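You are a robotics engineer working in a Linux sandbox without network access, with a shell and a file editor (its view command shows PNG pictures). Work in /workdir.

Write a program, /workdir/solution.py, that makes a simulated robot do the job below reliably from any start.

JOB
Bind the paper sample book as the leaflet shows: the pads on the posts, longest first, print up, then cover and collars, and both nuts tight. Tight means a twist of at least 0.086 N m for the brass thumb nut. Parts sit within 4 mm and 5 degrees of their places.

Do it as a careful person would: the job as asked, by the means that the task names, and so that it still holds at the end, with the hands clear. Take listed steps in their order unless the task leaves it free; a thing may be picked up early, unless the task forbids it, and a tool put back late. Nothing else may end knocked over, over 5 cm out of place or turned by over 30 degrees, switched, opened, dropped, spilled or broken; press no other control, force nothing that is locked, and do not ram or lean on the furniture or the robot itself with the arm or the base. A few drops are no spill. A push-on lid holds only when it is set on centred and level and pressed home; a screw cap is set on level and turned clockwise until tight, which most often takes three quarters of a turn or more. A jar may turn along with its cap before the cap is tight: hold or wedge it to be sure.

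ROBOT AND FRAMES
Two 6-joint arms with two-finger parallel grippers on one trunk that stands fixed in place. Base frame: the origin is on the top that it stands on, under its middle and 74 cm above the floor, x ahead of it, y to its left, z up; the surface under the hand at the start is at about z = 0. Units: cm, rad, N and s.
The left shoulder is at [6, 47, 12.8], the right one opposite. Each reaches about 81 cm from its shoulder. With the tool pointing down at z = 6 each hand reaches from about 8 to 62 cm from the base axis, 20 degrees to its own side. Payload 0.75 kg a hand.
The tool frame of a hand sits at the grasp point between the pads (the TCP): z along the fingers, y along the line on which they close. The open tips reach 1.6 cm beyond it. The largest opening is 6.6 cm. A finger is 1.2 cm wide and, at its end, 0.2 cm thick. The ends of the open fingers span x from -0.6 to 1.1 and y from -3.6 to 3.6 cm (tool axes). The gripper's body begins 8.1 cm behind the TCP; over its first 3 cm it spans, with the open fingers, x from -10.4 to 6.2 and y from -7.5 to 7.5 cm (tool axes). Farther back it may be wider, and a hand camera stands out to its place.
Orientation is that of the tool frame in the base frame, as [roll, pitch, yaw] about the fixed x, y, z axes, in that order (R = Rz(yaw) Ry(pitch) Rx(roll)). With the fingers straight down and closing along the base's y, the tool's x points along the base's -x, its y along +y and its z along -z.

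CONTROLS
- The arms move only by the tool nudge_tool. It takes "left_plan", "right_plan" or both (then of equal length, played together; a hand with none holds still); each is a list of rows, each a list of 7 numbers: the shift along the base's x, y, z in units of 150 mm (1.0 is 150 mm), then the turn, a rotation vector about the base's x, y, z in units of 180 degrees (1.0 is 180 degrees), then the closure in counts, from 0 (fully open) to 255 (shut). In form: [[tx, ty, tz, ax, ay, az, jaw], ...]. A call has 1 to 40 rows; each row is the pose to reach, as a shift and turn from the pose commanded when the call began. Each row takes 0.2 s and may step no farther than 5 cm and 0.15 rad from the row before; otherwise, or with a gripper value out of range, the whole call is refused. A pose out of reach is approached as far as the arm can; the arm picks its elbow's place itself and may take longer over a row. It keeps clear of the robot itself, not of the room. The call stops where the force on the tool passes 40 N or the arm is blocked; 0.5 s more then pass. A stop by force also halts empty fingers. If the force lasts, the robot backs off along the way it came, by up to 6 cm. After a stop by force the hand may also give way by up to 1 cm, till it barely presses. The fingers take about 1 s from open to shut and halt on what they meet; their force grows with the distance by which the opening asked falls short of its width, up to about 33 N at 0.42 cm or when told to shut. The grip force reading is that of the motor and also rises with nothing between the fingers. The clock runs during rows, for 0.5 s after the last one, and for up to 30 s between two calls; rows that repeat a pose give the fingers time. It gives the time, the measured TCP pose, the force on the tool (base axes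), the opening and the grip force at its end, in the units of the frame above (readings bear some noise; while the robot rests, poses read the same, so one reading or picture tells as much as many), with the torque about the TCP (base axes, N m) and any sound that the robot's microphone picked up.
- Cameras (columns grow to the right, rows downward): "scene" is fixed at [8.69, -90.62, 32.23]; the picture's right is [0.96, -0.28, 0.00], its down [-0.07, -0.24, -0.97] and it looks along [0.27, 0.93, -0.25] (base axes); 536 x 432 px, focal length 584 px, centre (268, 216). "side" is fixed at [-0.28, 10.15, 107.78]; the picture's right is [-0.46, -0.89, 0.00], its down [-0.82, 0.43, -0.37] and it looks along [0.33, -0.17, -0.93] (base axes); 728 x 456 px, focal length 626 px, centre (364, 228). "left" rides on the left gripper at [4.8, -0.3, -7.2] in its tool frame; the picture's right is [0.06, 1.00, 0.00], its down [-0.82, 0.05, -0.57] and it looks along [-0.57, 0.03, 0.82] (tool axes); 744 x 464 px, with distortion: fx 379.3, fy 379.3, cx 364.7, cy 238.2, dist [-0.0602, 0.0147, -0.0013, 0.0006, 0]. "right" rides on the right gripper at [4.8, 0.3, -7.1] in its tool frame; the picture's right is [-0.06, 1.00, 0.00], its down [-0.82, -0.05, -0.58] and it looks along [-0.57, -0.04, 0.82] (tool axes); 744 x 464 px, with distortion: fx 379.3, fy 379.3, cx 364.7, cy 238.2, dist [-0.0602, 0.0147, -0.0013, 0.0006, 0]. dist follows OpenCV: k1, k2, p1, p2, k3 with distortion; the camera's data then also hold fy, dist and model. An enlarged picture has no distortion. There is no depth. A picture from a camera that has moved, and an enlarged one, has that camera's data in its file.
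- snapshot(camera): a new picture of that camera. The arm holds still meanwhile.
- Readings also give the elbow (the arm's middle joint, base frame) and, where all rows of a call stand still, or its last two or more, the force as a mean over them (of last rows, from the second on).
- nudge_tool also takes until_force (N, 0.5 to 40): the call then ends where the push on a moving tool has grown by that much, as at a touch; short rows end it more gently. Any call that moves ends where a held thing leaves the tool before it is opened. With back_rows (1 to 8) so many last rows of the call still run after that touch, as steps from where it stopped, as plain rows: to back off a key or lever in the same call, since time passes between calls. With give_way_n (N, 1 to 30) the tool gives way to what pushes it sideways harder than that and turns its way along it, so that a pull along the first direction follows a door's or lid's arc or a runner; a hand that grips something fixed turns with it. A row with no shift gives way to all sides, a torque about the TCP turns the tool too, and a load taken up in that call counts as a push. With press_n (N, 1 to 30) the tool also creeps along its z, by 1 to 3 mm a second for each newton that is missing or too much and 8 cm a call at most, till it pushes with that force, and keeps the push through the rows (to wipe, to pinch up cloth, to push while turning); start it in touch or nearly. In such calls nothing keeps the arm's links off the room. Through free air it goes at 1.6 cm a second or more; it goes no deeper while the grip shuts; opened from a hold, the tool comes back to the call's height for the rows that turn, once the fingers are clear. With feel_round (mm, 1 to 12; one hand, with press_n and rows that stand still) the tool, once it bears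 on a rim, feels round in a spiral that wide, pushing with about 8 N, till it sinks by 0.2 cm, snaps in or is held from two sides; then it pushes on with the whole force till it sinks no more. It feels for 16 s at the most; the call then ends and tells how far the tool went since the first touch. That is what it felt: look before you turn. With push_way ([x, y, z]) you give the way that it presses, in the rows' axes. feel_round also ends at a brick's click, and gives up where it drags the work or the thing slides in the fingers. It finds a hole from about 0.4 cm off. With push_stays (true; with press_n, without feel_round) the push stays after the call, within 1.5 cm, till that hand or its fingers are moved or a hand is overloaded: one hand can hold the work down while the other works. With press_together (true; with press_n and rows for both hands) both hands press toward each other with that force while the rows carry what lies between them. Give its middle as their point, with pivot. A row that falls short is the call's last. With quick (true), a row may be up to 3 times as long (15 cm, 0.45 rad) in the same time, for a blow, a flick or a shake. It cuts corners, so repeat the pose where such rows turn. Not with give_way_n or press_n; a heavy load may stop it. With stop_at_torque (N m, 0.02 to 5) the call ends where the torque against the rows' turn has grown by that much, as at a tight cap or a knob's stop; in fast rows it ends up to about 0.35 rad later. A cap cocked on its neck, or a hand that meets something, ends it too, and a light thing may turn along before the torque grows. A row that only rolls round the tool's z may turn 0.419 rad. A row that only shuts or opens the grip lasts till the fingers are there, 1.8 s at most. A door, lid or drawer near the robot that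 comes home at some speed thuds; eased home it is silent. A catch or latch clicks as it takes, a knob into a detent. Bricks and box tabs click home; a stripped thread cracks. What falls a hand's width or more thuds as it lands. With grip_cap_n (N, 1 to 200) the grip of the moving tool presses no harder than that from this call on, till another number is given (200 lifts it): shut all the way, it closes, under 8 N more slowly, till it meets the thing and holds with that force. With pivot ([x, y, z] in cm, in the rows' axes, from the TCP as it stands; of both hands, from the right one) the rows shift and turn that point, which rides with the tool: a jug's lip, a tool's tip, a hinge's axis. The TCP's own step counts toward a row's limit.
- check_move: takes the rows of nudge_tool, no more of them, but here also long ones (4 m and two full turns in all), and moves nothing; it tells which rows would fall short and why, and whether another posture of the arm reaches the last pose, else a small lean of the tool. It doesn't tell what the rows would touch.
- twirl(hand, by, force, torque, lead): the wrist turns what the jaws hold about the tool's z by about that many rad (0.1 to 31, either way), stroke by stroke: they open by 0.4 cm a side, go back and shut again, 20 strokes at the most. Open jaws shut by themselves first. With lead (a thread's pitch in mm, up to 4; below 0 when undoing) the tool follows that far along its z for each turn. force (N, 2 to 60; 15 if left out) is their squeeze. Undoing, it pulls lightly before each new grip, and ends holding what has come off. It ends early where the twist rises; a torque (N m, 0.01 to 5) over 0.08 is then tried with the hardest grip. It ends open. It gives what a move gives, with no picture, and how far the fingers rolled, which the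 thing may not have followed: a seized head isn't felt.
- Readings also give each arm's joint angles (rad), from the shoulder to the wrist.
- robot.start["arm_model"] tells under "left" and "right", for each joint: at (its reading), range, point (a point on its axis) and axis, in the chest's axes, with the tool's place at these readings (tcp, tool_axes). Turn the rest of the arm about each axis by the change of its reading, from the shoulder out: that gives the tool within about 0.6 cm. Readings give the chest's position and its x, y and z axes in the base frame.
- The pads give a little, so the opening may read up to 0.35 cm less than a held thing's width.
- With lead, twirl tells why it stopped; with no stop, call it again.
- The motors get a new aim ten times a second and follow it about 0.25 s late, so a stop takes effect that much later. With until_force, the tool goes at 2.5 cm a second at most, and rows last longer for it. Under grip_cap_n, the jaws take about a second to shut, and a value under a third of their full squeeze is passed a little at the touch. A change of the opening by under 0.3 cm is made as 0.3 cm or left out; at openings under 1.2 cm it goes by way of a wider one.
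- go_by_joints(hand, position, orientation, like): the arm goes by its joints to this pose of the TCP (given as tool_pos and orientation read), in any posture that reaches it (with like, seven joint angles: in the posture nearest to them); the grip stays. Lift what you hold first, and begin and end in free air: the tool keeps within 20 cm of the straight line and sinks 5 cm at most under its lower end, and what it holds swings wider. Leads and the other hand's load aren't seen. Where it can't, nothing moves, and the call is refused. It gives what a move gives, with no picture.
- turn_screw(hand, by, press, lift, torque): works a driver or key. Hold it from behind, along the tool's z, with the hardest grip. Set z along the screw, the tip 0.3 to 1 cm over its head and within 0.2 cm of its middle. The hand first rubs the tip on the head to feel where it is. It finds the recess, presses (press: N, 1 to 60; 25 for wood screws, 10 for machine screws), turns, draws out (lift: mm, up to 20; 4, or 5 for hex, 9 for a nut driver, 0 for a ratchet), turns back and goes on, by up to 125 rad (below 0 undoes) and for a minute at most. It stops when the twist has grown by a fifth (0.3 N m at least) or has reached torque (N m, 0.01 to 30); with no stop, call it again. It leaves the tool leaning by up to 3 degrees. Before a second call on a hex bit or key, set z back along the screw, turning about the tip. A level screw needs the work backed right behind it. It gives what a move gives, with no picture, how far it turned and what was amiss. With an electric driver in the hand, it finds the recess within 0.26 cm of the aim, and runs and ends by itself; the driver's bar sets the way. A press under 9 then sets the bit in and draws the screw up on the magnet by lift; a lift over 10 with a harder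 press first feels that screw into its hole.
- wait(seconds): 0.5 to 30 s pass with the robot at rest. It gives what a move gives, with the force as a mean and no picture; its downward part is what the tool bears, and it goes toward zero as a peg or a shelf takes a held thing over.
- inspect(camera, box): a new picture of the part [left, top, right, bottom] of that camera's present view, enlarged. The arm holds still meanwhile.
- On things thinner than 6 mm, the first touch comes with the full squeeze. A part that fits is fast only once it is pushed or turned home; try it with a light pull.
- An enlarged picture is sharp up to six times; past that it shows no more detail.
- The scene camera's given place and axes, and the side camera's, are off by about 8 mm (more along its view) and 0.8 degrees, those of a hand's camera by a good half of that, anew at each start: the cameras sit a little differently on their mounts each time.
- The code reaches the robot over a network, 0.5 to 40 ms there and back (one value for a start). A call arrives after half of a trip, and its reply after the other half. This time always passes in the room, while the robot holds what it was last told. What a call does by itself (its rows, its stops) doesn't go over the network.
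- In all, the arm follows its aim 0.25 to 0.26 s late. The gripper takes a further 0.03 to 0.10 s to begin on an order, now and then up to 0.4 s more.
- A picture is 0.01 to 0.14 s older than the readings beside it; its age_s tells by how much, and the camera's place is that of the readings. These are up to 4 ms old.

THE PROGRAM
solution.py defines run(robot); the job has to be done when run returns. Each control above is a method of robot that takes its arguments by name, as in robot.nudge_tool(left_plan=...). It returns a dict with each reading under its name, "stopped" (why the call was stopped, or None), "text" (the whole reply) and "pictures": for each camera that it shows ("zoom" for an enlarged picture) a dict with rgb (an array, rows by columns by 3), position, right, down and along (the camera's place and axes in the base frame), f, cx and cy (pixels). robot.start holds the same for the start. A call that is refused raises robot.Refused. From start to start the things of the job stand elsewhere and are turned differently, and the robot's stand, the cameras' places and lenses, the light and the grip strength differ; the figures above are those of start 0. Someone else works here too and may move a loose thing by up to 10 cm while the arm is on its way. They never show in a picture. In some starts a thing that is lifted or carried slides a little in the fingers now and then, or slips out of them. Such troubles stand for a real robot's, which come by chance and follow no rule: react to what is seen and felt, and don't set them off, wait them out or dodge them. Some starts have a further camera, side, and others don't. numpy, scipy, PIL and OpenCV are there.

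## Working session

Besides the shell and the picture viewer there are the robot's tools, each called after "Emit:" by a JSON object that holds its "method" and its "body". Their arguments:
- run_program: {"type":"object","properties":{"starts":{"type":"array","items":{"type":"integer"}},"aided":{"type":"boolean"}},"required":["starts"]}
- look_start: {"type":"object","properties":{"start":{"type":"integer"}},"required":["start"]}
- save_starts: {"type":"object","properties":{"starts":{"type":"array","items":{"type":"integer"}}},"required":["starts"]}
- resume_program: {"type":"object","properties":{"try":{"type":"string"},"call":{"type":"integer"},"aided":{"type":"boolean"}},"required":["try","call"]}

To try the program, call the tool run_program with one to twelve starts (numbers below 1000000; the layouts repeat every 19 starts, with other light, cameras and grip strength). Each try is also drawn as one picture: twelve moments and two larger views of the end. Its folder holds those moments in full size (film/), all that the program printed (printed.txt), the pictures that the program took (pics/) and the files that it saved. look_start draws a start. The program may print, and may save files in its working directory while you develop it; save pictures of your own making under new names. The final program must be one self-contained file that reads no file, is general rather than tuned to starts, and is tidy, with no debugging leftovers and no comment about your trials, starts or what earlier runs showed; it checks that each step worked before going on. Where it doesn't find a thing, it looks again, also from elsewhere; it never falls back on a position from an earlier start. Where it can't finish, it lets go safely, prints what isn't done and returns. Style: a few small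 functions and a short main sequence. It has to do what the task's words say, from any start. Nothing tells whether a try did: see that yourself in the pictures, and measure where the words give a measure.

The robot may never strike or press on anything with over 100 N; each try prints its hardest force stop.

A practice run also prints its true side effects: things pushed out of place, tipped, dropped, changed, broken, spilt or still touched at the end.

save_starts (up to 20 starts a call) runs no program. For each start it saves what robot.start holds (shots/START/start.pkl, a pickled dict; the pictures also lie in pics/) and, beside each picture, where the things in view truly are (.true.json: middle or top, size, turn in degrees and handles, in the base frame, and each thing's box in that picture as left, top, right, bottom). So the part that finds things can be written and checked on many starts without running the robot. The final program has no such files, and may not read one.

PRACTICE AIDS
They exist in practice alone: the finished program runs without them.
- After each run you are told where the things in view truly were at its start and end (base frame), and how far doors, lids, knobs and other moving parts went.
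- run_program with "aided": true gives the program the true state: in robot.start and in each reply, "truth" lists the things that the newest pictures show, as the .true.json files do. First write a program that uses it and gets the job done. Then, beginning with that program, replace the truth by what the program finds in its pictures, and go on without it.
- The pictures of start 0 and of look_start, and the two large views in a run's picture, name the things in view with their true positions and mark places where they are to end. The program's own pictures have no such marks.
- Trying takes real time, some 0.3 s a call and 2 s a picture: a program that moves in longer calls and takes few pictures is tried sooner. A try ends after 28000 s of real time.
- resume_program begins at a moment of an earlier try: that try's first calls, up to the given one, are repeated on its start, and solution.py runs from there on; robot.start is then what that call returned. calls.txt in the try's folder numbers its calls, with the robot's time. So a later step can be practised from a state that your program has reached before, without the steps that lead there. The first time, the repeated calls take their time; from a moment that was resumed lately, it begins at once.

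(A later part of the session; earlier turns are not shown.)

```bash
cd /workdir && cat src/a_base.py src/b_arm.py src/c_view.py
```

```text
"""Bind the paper sample book: pads, cover, collars and nuts go onto the two posts.

Both hands first look over the table, which also calibrates the arms. Each part is then taken,
by way of a free spot if it has to change hands, lined up with the posts by sight, threaded and
seen to be at its seat. The nuts are turned till they resist. After a mishap the hands look again.

Lengths are in cm. A pose is a 4 x 4 matrix in the base frame. A pad's frame lies on its top face,
midway between its holes, with x pointing away from its print. The board's lies between the posts.
"""
from math import dist

import cv2
import numpy as np
from scipy.spatial.transform import Rotation

inv, norm = np.linalg.inv, np.linalg.norm
UP = np.array([0, 0, 1.0])


class Mishap(Exception):
    """A step did not come off."""


def check(good, trouble):
    if not good:
        raise Mishap(trouble)


# ---------------------------------------------------------------- poses

def turn(vector):
    return cv2.Rodrigues(np.array(vector, float))[0]


def pose(position=(0, 0, 0), axes=np.eye(3)):
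    result = np.eye(4)
    result[:3, :3], result[:3, 3] = axes, position
    return result


def level(x, y, z, yaw=0.0):
    return pose((x, y, z), turn((0, 0, yaw)))


def pointing(tilt=0.0):
    """A tool that points down, closes along y and has its tips swung towards x by tilt."""
    return pose(axes=turn((0, np.pi - tilt, 0)))


def moved(start, step):
    """The pose after a shift and a turn, both in base axes."""
    return pose(start[:3, 3] + step[:3], turn(step[3:]) @ start[:3, :3])


def raised(start, height, up=UP):
    return pose(height * up) @ start


def gap(start, goal):
    """The step that moves start to goal."""
    spin = Rotation.from_matrix(goal[:3, :3] @ start[:3, :3].T).as_rotvec()
    return np.r_[goal[:3, 3] - start[:3, 3], spin]


def apply(frame, points):
    return np.asarray(points, float) @ frame[:3, :3].T + frame[:3, 3]


def spread(frames, points):
    """As apply, for an array of frames."""
    return points @ np.swapaxes(frames[..., :3, :3], -1, -2) + frames[..., None, :3, 3]


def heading(frame):
    return np.arctan2(frame[..., 1, 0], frame[..., 0, 0])


def wrapped(angle):
    return (angle + np.pi) % (2 * np.pi) - np.pi


def ramp(value, none, full):
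    return np.clip((value - none) / (full - none), 0, 1)


# ---------------------------------------------------------------- arms

JOINTS = [0, 1, 3, 4, 5, 6]
MIRRORED = [1, 0, 0, 1, 0, 1]                       # joints that count the other way on the right arm
SHOULDER, ROLL = np.eye(6)[[1, 5]]
FORTH = np.array([3, -2, 3, 2, 3, 2]) * 1e-3        # how far a joint's command leads it as its angle grows,
BACK = np.array([3, 3, 3, 2, 6, 2]) * -1e-3         # and as it shrinks,
DROOP = np.array([0, 41, 16, 0, 0, 0]) * -1e-3      # with this much more for lifting the hand at 50 cm
AT_EASE = np.array([0.5, 0.65, 0.45, 0.5, 0.5, 0.5])
SHAKE = np.array([0, 0, 0, 18, 18, 10]) * 1e-3
OPEN, SHUT = 0, 255
TIP = 1.6                                           # the fingertips, beyond the tool's origin
EASY, SPAN, LEAN = 58.6, 60.6, 1.7                  # shoulder to wrist: at ease, at most, and what leaning saves


def camera_pose(picture):
    axes = np.array([picture["right"], picture["down"], picture["along"]]).T
    return pose(picture["position"], Rotation.from_matrix(axes).as_matrix())


class Arm:
    """One arm: its kinematics, the errors of its readings, and moves that allow for friction."""

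    def __init__(self, robot, side):
        self.robot, self.side = robot, side
        start = robot.start
        model = start["arm_model"][side]
        chest = pose(start["chest position"], np.array(start["chest axes"]).T)
        self.points = apply(chest, model["point"])[JOINTS]
        self.signs = np.where(MIRRORED, np.sign(self.points[0, 1]), 1)
        self.rest = self.signs * np.array(model["at"])[JOINTS]
        self.limits = (np.array(model["range"])[JOINTS] + (0.03, -0.03)).T
        self.axes = np.array(model["axis"])[JOINTS] @ chest[:3, :3].T
        self.axes *= (self.signs / norm(self.axes, axis=1))[:, None]
        self.home = self.reading(start)
        self.wrist = apply(inv(self.home), self.points[4])
        self.sample = start["pictures"][side]
        self.mount = inv(self.home) @ camera_pose(self.sample)
        self.errors = np.zeros(11)          # offsets of six joints, sag of two, and a turn of the camera
        self.lens = np.eye(4)               # how the camera is off its mount
        self.jaw, self.held = OPEN, None    # the jaws' command, and the pose of what they hold in the tool's frame
        self.wood = self.board = None       # the table's tone and the board's pose, as this hand sees them
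        self.take(start)
        self.command, self.went, self.anchored = self.q, np.zeros(6), False

    def reading(self, reply):
        axes = Rotation.from_euler("xyz", reply[self.side + "_orientation"]).as_matrix()
        return pose(reply[self.side + "_tool_pos"], axes)

    def take(self, reply):
        """Note a reply. The joint angles are refined by the tool's pose, which has more digits."""
        self.reply, self.opening = reply, reply[self.side + "_opening"]
        angles = self.signs * np.array(reply[self.side + "_joint angles"])[JOINTS]
        self.q = self.solve(self.reading(reply), angles, self.chain)

    def anchor(self):
        """Command the present posture outright, so that the later steps start from a known pose."""
        self.command, self.went = self.q + self.lead(self.q, AT_EASE), np.zeros(6)
        tool = self.chain(self.command)[0]
        position, angles = tool[:3, 3].tolist(), Rotation.from_matrix(tool[:3, :3]).as_euler("xyz").tolist()
        try:
            self.take(self.robot.go_by_joints(hand=self.side, position=position, orientation=angles,
                                              like=self.reply[self.side + "_joint angles"]))
            self.anchored = True
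        except self.robot.Refused:
            self.anchored = False

    def chain(self, q):
        """The tool's pose as the motors read it, and its Jacobian."""
        frame, axes, points = np.eye(4), [], []
        for axis, point, angle in zip(self.axes, self.points, q - self.rest):
            axes.append(frame[:3, :3] @ axis)
            points.append(apply(frame, point))
            spin = turn(axis * angle)
            frame = frame @ pose(point - spin @ point, spin)
        frame = frame @ self.home
        return frame, np.hstack([np.cross(axes, frame[:3, 3] - points), axes]).T

    def true(self, q):
        """As chain, with the joints' offsets and the sag of shoulder and elbow."""
        sag = np.zeros(6)
        sag[1:3] = self.errors[6:8] * self.chain(q)[1][2, 1:3] / 50
        return self.chain(q + self.errors[:6] + sag)

    def solve(self, goal, guess, model):
        """The joint angles for a pose, or the guess if there are none."""
        q = guess
        for _ in range(30):
            frame, jacobian = model(q)
            step = np.linalg.lstsq(jacobian, gap(frame, goal), rcond=None)[0]
            q = q + step / max(1, 2 * norm(step))
            if norm(step) < 1e-5:
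                return q
        return guess

    def camera(self, tool):
        return tool @ pose((0, 0, TIP), turn(self.errors[8:])) @ pose((0, 0, -TIP)) @ self.lens @ self.mount

    @property
    def tool(self):
        return self.true(self.q)[0]

    def bearings(self, tools):
        """For poses of the tool: the way from shoulder to wrist, its azimuth, and the hand's roll."""
        way = tools[..., :3, :3] @ self.wrist + tools[..., :3, 3] - self.points[1]
        azimuth = np.arctan2(way[..., 1], way[..., 0])
        return way, azimuth, wrapped(azimuth - heading(tools) - np.pi)

    def strain(self, tools):
        """How awkward poses of the tool are: far out, close in, with a straight or a twisted wrist, or out of reach."""
        way, azimuth, roll = self.bearings(tools)
        stretch = norm(way, axis=-1)
        slope = np.arcsin(way[..., 2] / stretch) - np.arccos(np.minimum(stretch / SPAN, 1))
        forearm = np.stack([np.cos(slope) * np.cos(azimuth), np.cos(slope) * np.sin(azimuth), np.sin(slope)], -1)
        body = (tools @ (0, 0, -9, 1))[..., :2]
        off_stand = norm(body - self.points[0, :2], axis=-1) - 2 * ramp(abs(roll), 0, 0.6)
        cost = (2.1 * ramp(stretch, 55, 62) ** 2 + ramp(norm(way[..., :2], axis=-1), 25, 12)
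                + 8 * ramp(off_stand, 17.5, 13.5) + 6 * ramp(norm(body, axis=-1), 15, 7)
                + 5 * ramp((forearm * tools[..., :3, 2]).sum(-1), 0.88, 1) + 0.1 * (roll - azimuth / 2) ** 2)
        return np.where((stretch < EASY + LEAN + 0.5) & (abs(roll) < 2.7), cost, np.inf)

    def posture(self, goal):
        """The joint angles that come nearest to a true pose. Far out, the hand leans towards the shoulder."""
        way, azimuth, roll = self.bearings(goal)
        lean = np.clip(norm(way) - EASY, 0, LEAN) / norm(self.wrist) * np.array([np.sin(azimuth), -np.cos(azimuth), 0])
        goal = moved(goal @ pose((0, 0, 1)), np.r_[0, 0, 0, lean]) @ pose((0, 0, -1))
        way = self.bearings(goal)[0]
        goal = pose((*way[:2] * min(np.sqrt((SPAN - 0.7) ** 2 - way[2] ** 2) / norm(way[:2]) - 1, 0), 0)) @ goal
        q = self.solve(goal, np.array([-azimuth, 0.3, 1.5, 0, 1.3, -roll]), self.true)
        check(norm(gap(self.true(q)[0], goal)) < 0.01, "a pose is out of reach")
        return np.clip(q, *self.limits)

    def lead(self, q, way):
        """By how much friction makes joints lack their command: way is 0 going back, 1 going forth, else at rest."""
        return way * FORTH + (1 - way) * (BACK + DROOP * abs(self.chain(q)[1][2]) / 50)

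    def divided(self, aims):
        """The commanded posture and further ones, with as many between as keep each step to the size of a row."""
        series, aims = [self.command], list(aims)
        while aims:
            step, turns = gap(self.chain(series[-1])[0], self.chain(aims[0])[0]), aims[0] - series[-1]
            count = int(max(norm(step[:3]) / 4.5, norm(step[3:]) / 0.14, abs(turns).max() / 0.14)) + 1
            if count > 1:
                aims.insert(0, series[-1] + turns / count)
            else:
                series.append(aims.pop(0))
        return series

    def play(self, aims, **options):
        """Command a series of postures. Tells whether a twist stopped it."""
        series, before = self.divided(aims), self.q
        for first in range(0, len(series) - 1, 40):
            here, *poses = (self.chain(aim)[0] for aim in series[first:first + 41])
            rows = [[*map(float, gap(here, there) / np.repeat([15, np.pi], 3)), self.jaw] for there in poses]
            self.take(self.robot.nudge_tool(**{self.side + "_plan": rows}, **options))
            self.command, self.went = series[first + len(rows)], self.q - before
            stopped = self.reply["stopped"] or ("the arm fell short" if "out of reach" in self.reply["text"] else None)
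            if stopped:
                self.anchor()
                check("torque" in stopped, stopped)
                return True
        if not self.anchored:
            self.anchor()
        return False

    def course(self, end, count, bow=0):
        """Postures from the present one to another, on a straight line or one that bows out along x."""
        first, last = self.chain(self.q)[0][:3, 3], self.chain(end)[0][:3, 3]
        parts, postures = np.linspace(0, 1, count + 1), [self.q]
        for part in parts[1:] - 0.05 * np.sin(2 * np.pi * parts[1:]):
            between = self.q + part * (end - self.q)
            place = first + part * (last - first) + (bow * np.sin(np.pi * part), 0, 0)
            postures.append(self.solve(pose(place, self.chain(between)[0][:3, :3]), between, self.chain))
        return np.array(postures)

    def move(self, goal, pace=2.8, bow=0):
        """Go to a true pose, at about pace cm a row. A joint that goes on its way keeps the lead that it has."""
        end = self.posture(goal)
        rough = [self.chain(q)[0] for q in self.course(end, 10, bow)]
        steps = norm(np.reshape([gap(a, b) for a, b in zip(rough, rough[1:])], (10, 2, 3)), axis=2)
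        postures = self.course(end, int(10 * (steps / (1.25 * pace, 0.1)).max()) + 2, bow)
        slack, low, high = self.command - self.q, self.lead(self.q, 0), self.lead(self.q, 1)
        way = first = np.where(abs(self.went) > 0.008, self.went > 0, ramp(slack, low, high))
        excess, aims = np.clip(slack - self.lead(self.q, way), -0.03, 0.03), []
        for q, step in zip(postures, np.diff([2 * postures[0] - postures[1], *postures], axis=0)):
            way = np.clip(way + step / 1e-3, 0, 1)
            aims.append(q + self.lead(q, way) + excess * (1 - abs(way - first)))
        self.play([*aims, aims[-1]])

    def reach(self, goal):
        """Move to a pose till the readings agree with it."""
        goal = self.true(self.posture(goal))[0]
        for _ in range(4):
            self.move(goal)
            if norm(gap(self.tool, goal) * [1, 1, 1, 10, 10, 10]) < 0.25:
                break

    def press(self, goal, up=UP):
        """Go gently down to a pose, or until the hand rests on something. Returns how far above it that is."""
        for _ in range(5):
            height = up @ gap(goal, self.tool)[:3]
            self.move(raised(goal, 0.7 * (height > 1.2), up), 0.7)
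            rest = up @ gap(goal, self.tool)[:3]
            if rest < 0.12 or rest > height - 0.2 and SHOULDER @ (self.command - self.q) > 0.01:
                break
        return rest

    def lower(self, goal, up=UP):
        """Come down to a pose from above, once more if the joints slip past it."""
        for _ in range(3):
            self.reach(raised(goal, 1.6, up))
            if self.press(goal, up) > -0.22:
                break

    def wipe(self, shift):
        """Move along what the fingertips rest on, pressing lightly."""
        postures = self.course(self.posture(pose(shift) @ self.tool), int(3 * norm(shift)))
        self.play([*postures + self.command - self.q], press_n=3)
        self.anchor()

    def grip(self, jaw, relax=True):
        """Set the jaws, as a rule with the joints' push taken off."""
        rest = self.q + self.lead(self.q, AT_EASE) if relax else self.command
        self.jaw = jaw
        self.play([rest + (self.command - rest) * part for part in (0.4, 0, 0, 0, 0, 0)])

    def hover(self, goal, height):
        """Take the posture for a pose, but with the tool lifted above it by the shoulder."""
        q = self.posture(goal)
        self.move(self.true(q + SHOULDER * height / self.true(q)[1][2, 1])[0], 1)

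    def sink(self, frame, height):
        """Lower a frame on the tool to a height by the shoulder alone, which leaves the wrist's aim as it is."""
        start = self.command + SHOULDER * np.maximum(self.q + FORTH - self.command, 0)
        for _ in range(4):
            depth = (self.tool @ frame)[2, 3] - height
            if depth > 0.15:
                angle = -min(0.6 * depth + 0.1, 0.7) / self.true(self.q)[1][2, 1]
                self.play([start + SHOULDER * part * angle for part in np.linspace(0, 1, 5)])
                start = self.command

    def settle(self, frame, goal):
        """Bring a frame on the tool over a goal with the wrist's joints, shaken free of their friction."""
        aim = np.where(SHAKE > 0, self.command, self.q + self.lead(self.q, AT_EASE - 0.2 * SHOULDER))
        for _ in range(10):
            tool, joints = self.true(self.q)
            miss = gap(tool @ frame, goal)[[0, 1, 5]]
            if norm(miss * (1, 1, 1.8)) < 0.04:
                break
            joints[:3] += np.cross(joints[3:].T, tool[:3, :3] @ frame[:3, 3]).T
            aim = aim + np.r_[0, 0, 0, np.linalg.solve(joints[[0, 1, 5], 3:], miss)]
            self.play([aim + part * SHAKE for part in (1, -0.75, 0.55, -0.4, 0.25, -0.1, 0)])

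    def roll(self, angle, **options):
        """Turn the last joint alone to an angle. With the tool pointing down, less is clockwise."""
        return self.play([self.command + ROLL * (angle - self.q[5])], **options)

    def twist(self):
        """The torque that it takes to turn the tool on clockwise, as a mean over a few small steps."""
        torques = []
        for _ in range(6):
            self.play([self.command - 0.035 * ROLL])
            torques.append(-self.reading(self.reply)[:3, 2] @ self.reply[self.side + "_moment"])
        return np.mean(torques)

    def look(self, point=None, zoom=1):
        """A picture from the hand's camera, enlarged round a point."""
        if zoom == 1:
            return View(self, self.robot.snapshot(camera=self.side)["pictures"][self.side])
        size, local = np.array(self.sample["rgb"].shape[1::-1]), apply(inv(self.camera(self.tool)), point)
        middle = local[:2] / local[2] * self.sample["f"] + (self.sample["cx"], self.sample["cy"])
        corner = np.clip(middle - size / zoom / 2, 0, size - size / zoom)
        part = [int(edge) for edge in np.r_[corner, corner + size / zoom]]
        return View(self, self.robot.inspect(camera=self.side, box=part)["pictures"]["zoom"])

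# ---------------------------------------------------------------- pictures

TONES = np.array([[1, 0, 1 / 3], [-1, -1, 1 / 3], [0, 1, 1 / 3]], np.float32)


def tones(rgb):
    """Red against green, blue against green, and brightness, all as logarithms."""
    return np.log(np.float32(rgb) + 1) @ TONES


def like(colour, spread=(0.1, 0.1, 0.25)):
    """A test, from 0 to 1, of how near tones are to a colour."""
    return lambda tone: np.exp(-0.5 * (((tone - np.float32(colour)) / np.float32(spread)) ** 2).sum(-1))


def glare(tone):
    """Brass that mirrors a lamp."""
    return ramp(tone[..., 1] + 1.5 * tone[..., 0], -0.04, -0.1)


def brass(tone):
    red, blue, _ = np.moveaxis(tone, -1, 0)
    return np.maximum(ramp(blue, -0.05, -0.3), glare(tone)) * ramp(red, 0.4, 0.25) * ramp(red, -0.3, -0.2)


def warmer(warmth):
    """A test for brass, whatever it mirrors, against a ground of a given warmth."""
    return lambda tone: np.maximum(ramp(tone[..., 0] - tone[..., 1] - warmth, 0.03, 0.18), glare(tone))


def steel(tone):
    red, blue, bright = np.moveaxis(tone, -1, 0)
    return (ramp(blue - red + 0.4 * np.maximum(bright, 0), 0.08, 0.28) * ramp(bright, -0.6, -0.4)
            * ramp(blue, 0.03, 0.1) * ramp(red, -0.42, -0.32) * ramp(red, 0.08, 0.0))


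def dark(tone):
    return ramp(tone[..., 2], -0.3, -0.65)


class View:
    """A picture of a hand's camera without distortion, with tones taken against the table's."""

    def __init__(self, arm, picture):
        self.arm, self.rgb = arm, picture["rgb"]
        self.f, self.centre = picture["f"], np.array([picture["cx"], picture["cy"]]) - 0.5
        self.matrix = np.array([[self.f, 0, self.centre[0]], [0, self.f, self.centre[1]], [0, 0, 1]])
        if "dist" in picture:
            self.rgb = cv2.undistort(self.rgb, self.matrix, np.array(picture["dist"]))
        self.tones = tones(cv2.GaussianBlur(self.rgb, (3, 3), 0))
        self.size = np.array(self.rgb.shape[1::-1])
        self.q = arm.solve(camera_pose(picture) @ inv(arm.mount), arm.q, arm.chain)
        self.opening = arm.opening
        self.place()

    def place(self):
        """Set the camera where the arm's present calibration puts it."""
        self.tool = self.arm.true(self.q)[0]
        self.camera = self.arm.camera(self.tool)
        self.hidden = np.zeros(self.size[::-1], np.uint8)
        for side in (-1, 1):
            wedge = np.array([(0.9, -0.1, 1.65), (-0.35, -0.1, 1.65), (-1.6, -0.1, -6), (-1.6, 12, -6),
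                              (2.0, 3.8, -4.2)]) + (0, self.opening / 2, 0)
            corners = self.pixels(apply(self.tool, wedge * (1, side, 1)))
            cv2.fillPoly(self.hidden, [np.int32(corners)], 1)

    def pixels(self, points):
        local = apply(inv(self.camera), points)
        return local[..., :2] / np.maximum(local[..., 2:], 0.1) * self.f + self.centre

    def ground(self, pixels, height):
        """Where the rays through pixels meet a level plane."""
        flat = (np.asarray(pixels, float) - self.centre) / self.f
        rays = np.concatenate([flat, np.ones_like(flat[..., :1])], -1) @ self.camera[:3, :3].T
        return self.camera[:3, 3] + rays * (height - self.camera[2, 3]) / np.minimum(rays[..., 2:], -0.01)

    def shows(self, pixels, margin=2, fingers=True):
        inside = ((pixels >= margin) & (pixels < self.size - 1 - margin)).all(-1)
        column, row = np.int32(np.clip(pixels, 0, self.size - 1)).T
        return inside & ~(fingers & (self.hidden[row, column].T > 0))

    def covers(self, frame, margin):
        return self.shows(self.pixels(frame[None, :3, 3]), margin, False)[0]

    def sample(self, pixels):
        grid = np.float32(pixels).reshape(len(pixels), -1, 2)
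        colours = cv2.remap(np.float32(self.rgb), grid, None, cv2.INTER_LINEAR, borderMode=cv2.BORDER_REPLICATE)
        return colours.reshape(*pixels.shape[:-1], 3)

    def tone(self, rgb=None):
        return (self.tones if rgb is None else tones(rgb)) - self.arm.wood

    def colour(self, points):
        return np.median(self.tone(self.sample(self.pixels(points)[None]))[0], 0)

    def edges(self, points, tangents, inside, reach):
        """Search across an outline for the places where a colour ends."""
        pixels = self.pixels(points)
        along = self.pixels(points + 0.01 * tangents) - pixels
        along /= norm(along, axis=1)[:, None]
        across = along[:, ::-1] * (-1, 1)
        steps = np.arange(-reach - 2, reach + 2.1, 0.5)
        grid = pixels[:, None] + steps[:, None] * across[:, None]
        colours = self.sample(grid[:, :, None] + np.array([-1, 0, 1])[:, None] * along[:, None, None]).mean(2)
        member = inside(self.tone(colours))
        slope = cv2.GaussianBlur(norm(colours[:, 5:-3] - colours[:, 3:-5], axis=2), (5, 1), 1.0)
        score = np.sqrt(slope) * np.maximum(member[:, :-8] - member[:, 8:], 0)
        rows, best = np.arange(len(points))[:, None], score.argmax(1)[:, None]
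        near = np.clip(best + np.arange(-3, 4), 0, slope.shape[1] - 1)
        weights = np.maximum(slope[rows, near] - 0.6 * slope[rows, near].max(1)[:, None], 0) + 1e-6
        offsets = (weights * steps[4:-4][near]).sum(1) / weights.sum(1)
        return pixels + offsets[:, None] * across, across, score.max(1) > 0.5


def line(start, end, count):
    """Outline points with their tangents. Seen from the camera, the inside is on the left."""
    start, end = np.array(start, float), np.array(end, float)
    points = start + (np.arange(count)[:, None] + 0.5) / count * (end - start)
    return np.stack([points, np.tile((end - start) / norm(end - start), (count, 1))], 1)


def arc(centre, radius, first, last, count):
    angles = first + (np.arange(count) + 0.5) / count * (last - first)
    out = np.c_[np.cos(angles), np.sin(angles), 0 * angles]
    return np.stack([centre + radius * out, np.cross((0, 0, np.sign(last - first)), out)], 1)


def turned(profile):
    """Points on a body that is round about z, from its radii and heights."""
    return np.vstack([arc((0, 0, z), radius, 0, 2 * np.pi, 60)[:, 0] for radius, z in profile])


def rectangle(back, front, half, long=24, short=12):
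    corners = [(back, -half, 0), (front, -half, 0), (front, half, 0), (back, half, 0), (back, -half, 0)]
    return np.vstack([line(a, b, n) for a, b, n in zip(corners, corners[1:], (long, short) * 2)])


def silhouette(eye, points, count=60):
    """The outline of the hull of points near the origin, as an eye sees it."""
    back = eye / norm(eye)
    right = np.cross((0.6, 0.8, 0), back)
    flat = points @ np.array([right, np.cross(back, right)]).T / ((eye - points) @ back)[:, None]
    hull = cv2.convexHull(np.float32(1000 * flat), returnPoints=False)[:, 0]
    hull = np.r_[hull, hull[0]]
    way = np.r_[0, np.cumsum(norm(np.diff(flat[hull], axis=0), axis=1))]
    index, part = np.divmod(np.interp((np.arange(count) + 0.5) / count * way[-1], way, np.arange(len(way))), 1)
    start, end = points[hull[np.int32(index)]], points[hull[np.int32(index) + 1]]
    return np.stack([start + part[:, None] * (end - start), (end - start) / norm(end - start, axis=1)[:, None]], 1)


class Fit:
    """The pose at which a thing's outlines lie on a picture's edges.

    parts(eye) lists outlines and the colour test of their inside, for a camera at eye in the
    thing's frame. spread is the doubt in the guess, shifts then turns, in base axes.
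    """

    def __init__(self, view, parts, guess, spread, reach=(10, 6, 3, 2), fingers=True):
        self.view, self.pose = view, guess
        prior = np.diag(np.array(spread, float) ** -2)
        for width in reach:
            found = []
            for outline, inside in parts(apply(inv(self.pose), view.camera[:3, 3])):
                points, tangents = apply(self.pose, outline[:, 0]), outline[:, 1] @ self.pose[:3, :3].T
                shown = view.shows(view.pixels(points), 3, fingers)
                found.append((outline[:, 0], shown, *view.edges(points, tangents, inside, width)))
            local, shown, pixels, across, sharp = (np.concatenate(column) for column in zip(*found))
            for scale in width * np.array([0.7, 0.5, 0.3, 0.25]):
                points = apply(self.pose, local)
                miss = ((view.pixels(points) - pixels) * across).sum(1)
                slopes = np.stack([((view.pixels(points + 1e-3 * axis) - pixels) * across).sum(1) - miss
                                   for axis in np.eye(3)], 1) * 1e3
                slopes = np.hstack([slopes, np.cross(points - self.pose[:3, 3], slopes)])
                weighted = slopes.T * (shown & sharp) / (1 + (miss / scale) ** 2) ** 2
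                self.information = weighted @ slopes
                pull = weighted @ miss + prior @ gap(guess, self.pose)
                self.pose = moved(self.pose, -np.linalg.solve(self.information + prior, pull))
        self.relative = inv(view.camera) @ self.pose
        self.points, self.miss = local, miss
        self.shown, self.hits = shown, shown & sharp & (abs(miss) < 1.2 * max(1, view.f / 800))
        self.share = self.hits.sum() / max(shown.sum(), 1)
```

```bash
cd /workdir && cat src/d_things.py src/e_survey.py
```

```text
# ---------------------------------------------------------------- the things of the job

# name: length, thickness and tone, in the leaflet's order
SHEETS = {"black pad": (20.0, 0.6, (-0.20, 0.31, -0.68)), "purple pad": (18.5, 0.6, (0.20, 0.70, -0.22)),
          "blue pad": (17.0, 0.6, (-0.51, 0.60, -0.22)), "teal pad": (15.5, 0.6, (-0.87, 0.18, -0.19)),
          "green pad": (14.0, 0.6, (-0.62, -0.22, -0.23)), "yellow pad": (12.5, 0.6, (0.03, -0.53, 0.07)),
          "orange pad": (11.0, 0.6, (0.35, -0.29, -0.09)), "red pad": (9.5, 0.6, (0.67, 0.20, -0.24)),
          "pink pad": (8.0, 0.6, (0.16, 0.24, 0.17)), "cover": (6.5, 0.5, (0.25, 0.01, -0.41))}
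STACK = np.cumsum([sheet[1] for sheet in SHEETS.values()])
HALF_WIDTH, HOLE_END, HOLE_RADIUS, POST_Y = 2.8, 1.19, 0.32, 1.8
BOARD_TOP, POST_HEIGHT, REST_TOP = 1.0, 7.3, 1.4
PLATE = (-22.56, 3.43, 4.99)                        # the board's holder: back, front and half width
HOLES, NEAR_END = slice(24), slice(48, 60)          # among a sheet's outline points
ROUGH = [2, 2, 2, 0.05, 0.05, 0.1]                  # the doubt in a pose that is guessed from a patch of colour


def finger_parts(opening):
    corners = np.array([(-0.47, 0, 0.5), (-0.3, 0, 1.6), (0.77, 0, 1.6), (0.96, 0.68, 0.4)]) + (0, opening / 2, 0)
    sides = (corners[::-1], corners * (1, -1, 1))
    outline = np.vstack([line(side[k], side[k + 1], 16)[2:-2] for side in sides for k in range(3)])
    return lambda eye: [(outline, dark)]


def sheet_parts(name, inside):
    """The holes and the rim. The far end is left out where its face blurs it."""
    tail = HOLE_END - SHEETS[name][0]
    holes = [arc((0, side * POST_Y, 0), HOLE_RADIUS, 2 * np.pi, 0, 12) for side in (-1, 1)]
    outline = np.vstack([*holes, rectangle(tail, HOLE_END, HALF_WIDTH)])
    return lambda eye: [(outline[:-12] if eye[0] < tail and norm(eye) < 22 else outline, inside)]


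def post_outline(eye, y, length):
    """The sides and the tapered tip of so much of a post's upper end."""
    top = np.array([0, y, POST_HEIGHT])
    outline = silhouette(eye - top, turned([(0.15, 0), (0.247, -0.16), (0.247, -length)]), 44)
    return outline[outline[:, 0, 2] > 0.01 - length] + [top, (0, 0, 0)]


def board_parts(eye):
    return [(rectangle(*PLATE), steel)] + [(post_outline(eye, y, 6.5), brass) for y in (-POST_Y, POST_Y)]


def calibrate_lens(arm, views):
    """Learn how the camera sits on its mount from the fingertips' outline."""
    arm.wood = np.median(np.vstack([tones(view.rgb[5:150:3, ::3]).reshape(-1, 3) for view in views]), 0)
    fits = [Fit(view, finger_parts(view.opening), view.tool, [0.5] * 3 + [0.008] * 3, (40, 25, 10, 5, 3, 2), False)
            for view in views]
    best = max(fits, key=lambda fit: fit.share)
    arm.lens = inv(best.pose) @ best.view.tool @ arm.lens
    for view in views:
        view.place()
    return best.share > 0.85


def blobs(mask, smallest):
    mask = cv2.morphologyEx(np.uint8(mask), cv2.MORPH_OPEN, np.ones((3, 3), np.uint8))
    outlines = cv2.findContours(mask, cv2.RETR_EXTERNAL, cv2.CHAIN_APPROX_NONE)[0]
    return [outline[:, 0] for outline in outlines if cv2.contourArea(outline) >= smallest]


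def box(points, yaw):
    """The level frame, length and width of the least box round points, facing roughly along yaw."""
    middle, (length, width), angle = cv2.minAreaRect(np.float32(points[:, :2]))
    angle = np.radians(angle)
    if width > length:
        length, width, angle = width, length, angle + np.pi / 2
    return level(*middle, points[0, 2], angle + np.pi * (np.cos(angle - yaw) < 0)), length, width


def patches(view, name, yaw=0.0):
    """The boxes round the patches of a sheet's colour on the table, each with its very shade."""
    for outline in blobs((like(SHEETS[name][2], (0.06, 0.08, 0.2))(view.tone()) > 0.15) & (view.hidden == 0), 150):
        frame, long, wide = box(view.ground(outline, REST_TOP + 0.6), yaw)
        if frame[0, 3] < 60:
            mask = cv2.fillPoly(np.zeros_like(view.hidden), [outline], 1)
            yield frame, long, wide, np.median(view.tone(view.rgb[mask > 0]), 0)


def find_sheet(view, name, yaw=0.0):
    """The best fit in a picture of a pad or the cover that lies level. Its holes are expected along yaw."""
    length, fits = SHEETS[name][0], []
    for frame, long, wide, shade in patches(view, name, yaw):
        for quarter, along, across in ((0, long, wide), (2, long, wide), (1, wide, long), (3, wide, long)):
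            if 0.55 * length < along < 1.2 * length + 1 and 4.3 < across < 7.5:
                guess = frame @ level(0, 0, 0, quarter * np.pi / 2) @ pose((along / 2 - HOLE_END, 0, 0))
                fit = Fit(view, sheet_parts(name, like(shade, (0.08, 0.08, 0.15))), guess, ROUGH)
                if fit.share > 0.55 and fit.hits[HOLES].sum() > 7 and fit.hits.sum() > 45:
                    fits.append(fit)
    return max(fits, key=lambda fit: fit.hits.sum() + 5 * np.cos(heading(fit.pose) - yaw), default=None)


def right_end(fit):
    """Above 0 if a sheet's fit has its holes on holes, below 0 if it has them on the print."""
    pixels = fit.view.pixels(apply(fit.pose, np.dstack([*np.mgrid[-2:7, -19:20] / 10, np.zeros((9, 39))])))
    tone = fit.view.tone(fit.view.sample(pixels))
    marks = norm(tone - np.median(tone, (0, 1)), axis=2)
    holes, between = min(marks[1:4, :3].mean(), marks[1:4, -3:].mean()), marks[:, 9:-9].mean()
    return fit.view.shows(pixels).all() * (holes - 2 * between)


def search_sheet(views, name):
    """The pose of a pad or the cover that may lie anyhow, from many pictures at once."""
    length, found = SHEETS[name][0], []
    boxes = sorted((patch for view in views for patch in patches(view, name)),
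                   key=lambda patch: abs(patch[1] - length) + abs(patch[2] - 2 * HALF_WIDTH))
    for frame, _, _, shade in boxes[:4]:
        parts = sheet_parts(name, like(shade, (0.08, 0.08, 0.25)))
        near = [view for view in views if view.covers(frame, -60)]
        for quarter in range(0, 4, 1 if length < 9 else 2):
            guess = frame @ level(0, 0, 0, quarter * np.pi / 2) @ pose((length / 2 - HOLE_END, 0, 0))
            for width in (24, 16, 12, 8, 5, 3):
                fits = [Fit(view, parts, guess, [1, 1, 1, 0.2, 0.2, 0.2], [width]) for view in near]
                pull = sum(fit.information @ gap(guess, fit.pose) for fit in fits)
                guess = moved(guess, np.linalg.solve(sum(fit.information for fit in fits) + 10 * np.eye(6), pull))
            if sum(fit.hits.sum() - 0.56 * fit.shown.sum() for fit in fits) > 10:
                found.append((sum(right_end(fit) for fit in fits if fit.share > 0.4), guess))
    return max(found, key=lambda entry: entry[0])[1] if found else None


def find_board(view):
    """The best fit of the plate that holds the back board with its posts."""
    fits = []
    for outline in blobs((steel(view.tone()) > 0.5) & (view.hidden == 0), 1000):
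        frame, long, wide = box(view.ground(outline, BOARD_TOP), 0)
        if 17 < long < 29 and 8 < wide < 12.5:
            for end in (long / 2 - PLATE[1], -long / 2 - PLATE[0]):
                fit = Fit(view, board_parts, frame @ pose((end, 0, 0)), ROUGH, (16, 12, 8, 5, 3, 2))
                if fit.share > 0.6 and fit.hits[72:].sum() > 20 and fit.hits[:72].sum() > 35:
                    fits.append(fit)
    return max(fits, key=lambda fit: fit.hits.sum()) if fits else None


def calibrate_joints(arms, marks):
    """Adjust the arms' errors till all fits of a thing agree and show it level at its height.

    marks lists name, height and fit. Returns each thing's pose.
    """
    places = {name: np.array([*fit.pose[:2, 3], heading(fit.pose)]) for name, _, fit in marks}
    doubt = np.r_[np.tile([0.01, 0.015, 0.015, 0.06, 0.03, 0.08, 0.01, 0.01, 0.008, 0.008, 0.008], len(arms)),
                  np.full(3 * len(places), 100)]
    for patience in (1e5, 1e3, 100, 30, 10, 10, 10):
        normal = np.diag(doubt ** -2)
        pull = normal @ np.concatenate([arm.errors for arm in arms] + [np.zeros(3 * len(places))])
        for name, height, fit in marks:
            arm, (x, y, yaw) = fit.view.arm, places[name]
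            tool, joints = arm.true(fit.view.q)
            seen = arm.camera(tool) @ fit.relative
            lens = np.vstack([np.cross(tool[:3, :3].T, -TIP * tool[:3, 2]).T, tool[:3, :3]])
            twists = np.hstack([joints, joints[:, 1:3] * joints[2, 1:3] / 50, lens])
            twists[:3] += np.cross(twists[3:].T, seen[:3, 3] - tool[:3, 3]).T
            slopes = np.zeros((6, len(doubt)))
            slopes[:, 11 * arms.index(arm):][:, :11] = twists
            slopes[[0, 1, 5], 11 * len(arms) + 3 * list(places).index(name) + np.arange(3)] = -1
            miss = gap(level(x, y, height, yaw), seen)
            weight = inv(inv(fit.information + 1e-3 * np.eye(6)) + np.diag([0.03] * 3 + [0.002] * 3) ** 2)
            weight /= 1 + miss @ weight @ miss / patience
            normal += slopes.T @ weight @ slopes
            pull += slopes.T @ weight @ miss
        step = -np.linalg.solve(normal, pull)
        for arm, part in zip(arms, step[:11 * len(arms)].reshape(-1, 11)):
            arm.errors += part
        for place, part in zip(places.values(), step[11 * len(arms):].reshape(-1, 3)):
            place += part
    return {name: level(*places[name][:2], height, places[name][2]) for name, height, _ in marks}



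# ---------------------------------------------------------------- the table

CELL = 0.25
GRID = np.dstack(np.meshgrid(np.arange(-10, 75, CELL), np.arange(-75, 75, CELL), indexing="ij"))
TURNS = np.radians(np.arange(-180, 180, 15))


def mosaic(views, height, measure=lambda tone: tone):
    """What pictures show at each cell of a level plane, or 0. Near ones count most, burnt-out ones least."""
    points = np.dstack([GRID, np.full(GRID.shape[:2], height)])
    total, weights = 0, 1e-9
    for view in views:
        pixels = view.pixels(points)
        colours, nearness = view.sample(pixels), 30 / norm(points - view.camera[:3, 3], axis=2)
        weight = np.atleast_3d(view.shows(pixels, 6) * nearness ** 8 * np.where(colours.max(2) > 250, 1e-3, 1))
        total, weights = total + weight * np.atleast_3d(measure(view.tone(colours))), weights + weight
    return np.squeeze(total / weights)


def cells(points):
    index = np.int32(np.round((points[..., :2] - GRID[0, 0]) / CELL))
    return tuple(np.moveaxis(np.clip(index, 0, np.array(GRID.shape[:2]) - 1), -1, 0))


def footprint(frame, back, front, half):
    x, y = np.moveaxis((GRID - frame[:2, 3]) @ frame[:2, :2], -1, 0)
    return (back < x) & (x < front) & (abs(y) < half)


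def hand_points(opening):
    """Points on the fingers and under the gripper's rail, camera and bracket, in the tool's frame."""
    fingers = [(x * (0.6 + 0.3 * up) + 0.2, side * (opening / 2 + out * (0.25 + 0.5 * up)), TIP - up)
               for x in (-1, 1) for side in (-1, 1) for out in (0, 1) for up in (0, 0.6, 1.2, 2.4, 4, 6)]
    rail = [(x, y, -8.1) for x in (-3, -1, 1, 3) for y in np.linspace(-7.5, 7.5, 8)]
    camera = [(x, y, -6.8) for x in (4, 6.2) for y in (-1.5, 0, 1.5)]
    bracket = [(x, y, -8.5) for x in (-10.4, -8.5, -6.5, -4.5) for y in (-3, -1, 1, 3)]
    return np.array(fingers + rail + camera + bracket)


class Table:
    """Where the table is taken up, and how high."""

    def __init__(self, views, board, bases):
        red, blue, _ = np.moveaxis(cv2.GaussianBlur(mosaic(views, 0.3), (0, 0), 1), -1, 0)
        self.taken = (red - blue > 0.09) | (red - blue < -0.13) | (abs(red + 0.4 * blue) > 0.06) | (red == 0)
        solid = cv2.morphologyEx(np.uint8(self.taken & (GRID[..., 0] > 50)), cv2.MORPH_CLOSE, np.ones((5, 5)))
        behind = np.maximum.accumulate(cv2.morphologyEx(solid, cv2.MORPH_OPEN, np.ones((36, 36))), 0)
        self.board, self.tall = board, 3.0 * behind + 1.75 * CELL * np.cumsum(behind, 0)
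        for centre, radius, height in [((0, 0), 5, 5), ((0, 0), 3, 20)] + [(base[:2], 7.5, 20) for base in bases]:
            self.tall[norm(GRID - centre, axis=2) < radius] = height
        self.tall[footprint(board, *PLATE)] = BOARD_TOP
        self.tall[footprint(board, -1, 1, POST_Y + 1)] = BOARD_TOP + POST_HEIGHT + 0.5
        self.taken |= (self.tall > 0) | (GRID[..., 0] < 0)

    def pile_up(self, height):
        """Add the stack, as far as it has grown."""
        for (length, _, _), top in zip(SHEETS.values(), STACK[STACK < height]):
            under = footprint(self.board, HOLE_END - length, HOLE_END, HALF_WIDTH)
            self.tall = np.maximum(self.tall, under * (BOARD_TOP + top))
        self.near = cv2.dilate(self.tall, np.ones((7, 7)))

    def room(self, part=None):
        """How far each cell is from the nearest thing, but for a given part."""
        free = np.uint8(~self.taken)
        if part:
            outline = cv2.convexHull(np.transpose(cells(apply(part.place, part.points))[::-1]))
            cv2.polylines(cv2.fillPoly(free, [outline], 1), [outline], True, 1, 5)
        return CELL * cv2.distanceTransform(free * (self.tall == 0), cv2.DIST_L2, 5)

    def risk(self, tools, opening, room):
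        """How near poses of the hand come to things. Infinite where they meet a tall one."""
        points = spread(tools, hand_points(opening))
        index, z = cells(points), points[..., 2]
        crowded = (ramp(room[index], 1.0, 0) * ramp(z, 2.6, 1.4)).sum(-1) / 8
        grazing = ((self.near[index] > 0) & (self.near[index] + 0.5 > z)).sum(-1)
        return np.where((self.tall[index] > np.maximum(z + 0.2, 0)).any(-1), np.inf, crowded + 3 * np.sqrt(grazing))

    def clear_height(self, tools, points):
        """The height at which the tool, with these points on it, passes over everything on its way."""
        places = spread(tools, points)
        return (np.maximum(self.near[cells(places)], 2.2) + 1.6 - places[..., 2] + tools[:, 2:3, 3]).max()


# ---------------------------------------------------------------- survey

# where the left hand's camera looks from: x, y, z, yaw and tilt in degrees
LOOKOUTS = [(29, 47, 37, 0, -14), (28, 24, 40, 0, 6), (30, 24, 40, 0, -22), (19, 26, 39, 0, -24), (18, 36, 31, 20, 0),
            (20, 8, 30, -30, -5), (16, 22, 32, -80, -8)]
SHIFTS = np.outer([0, 1, -1], [-1, 2, -2, 6, 0])


def lookout(arm, x, y, z, yaw, tilt):
    side = np.sign(arm.points[0, 1])
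    arm.move(level(x, side * y, z, np.radians(side * yaw)) @ pointing(np.radians(tilt)) @ pose(-arm.mount[:3, 3]))
    return arm.look()


def park(arm):
    home = level(27, 0.85 * arm.points[0, 1], 25) @ pointing()
    if arm.tool[2, 3] < 12:
        arm.move(raised(arm.tool, 13 - arm.tool[2, 3]))
    if norm(gap(arm.tool, home)) > 3:
        arm.move(home)


def look_round(arms, shift):
    views = []
    for arm in arms:
        park(arm)
    for arm in arms:
        views += [lookout(arm, *place + shift) for place in LOOKOUTS]
        park(arm)
    return views


def sightings(views):
    marks = []
    for view in views:
        marks += [(name, REST_TOP + SHEETS[name][1], find_sheet(view, name)) for name in SHEETS]
        marks.append(("board", BOARD_TOP, find_board(view)))
    return [mark for mark in marks if mark[2] and mark[2].share > 0.7]


def survey(arms):
    """Look over the table and calibrate both arms on what lies there. Returns places and pictures."""
    views = []
    for shift in SHIFTS:
        views += look_round(arms, shift)
        sighted = [calibrate_lens(arm, [view for view in views if view.arm is arm]) for arm in arms]
        for _ in range(2):
            places = calibrate_joints(arms, sightings(views))
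            for view in views:
                view.place()
        if all(sighted) and "board" in places:
            break
    check("board" in places, "the back board is nowhere to be seen")
    return places, views
```

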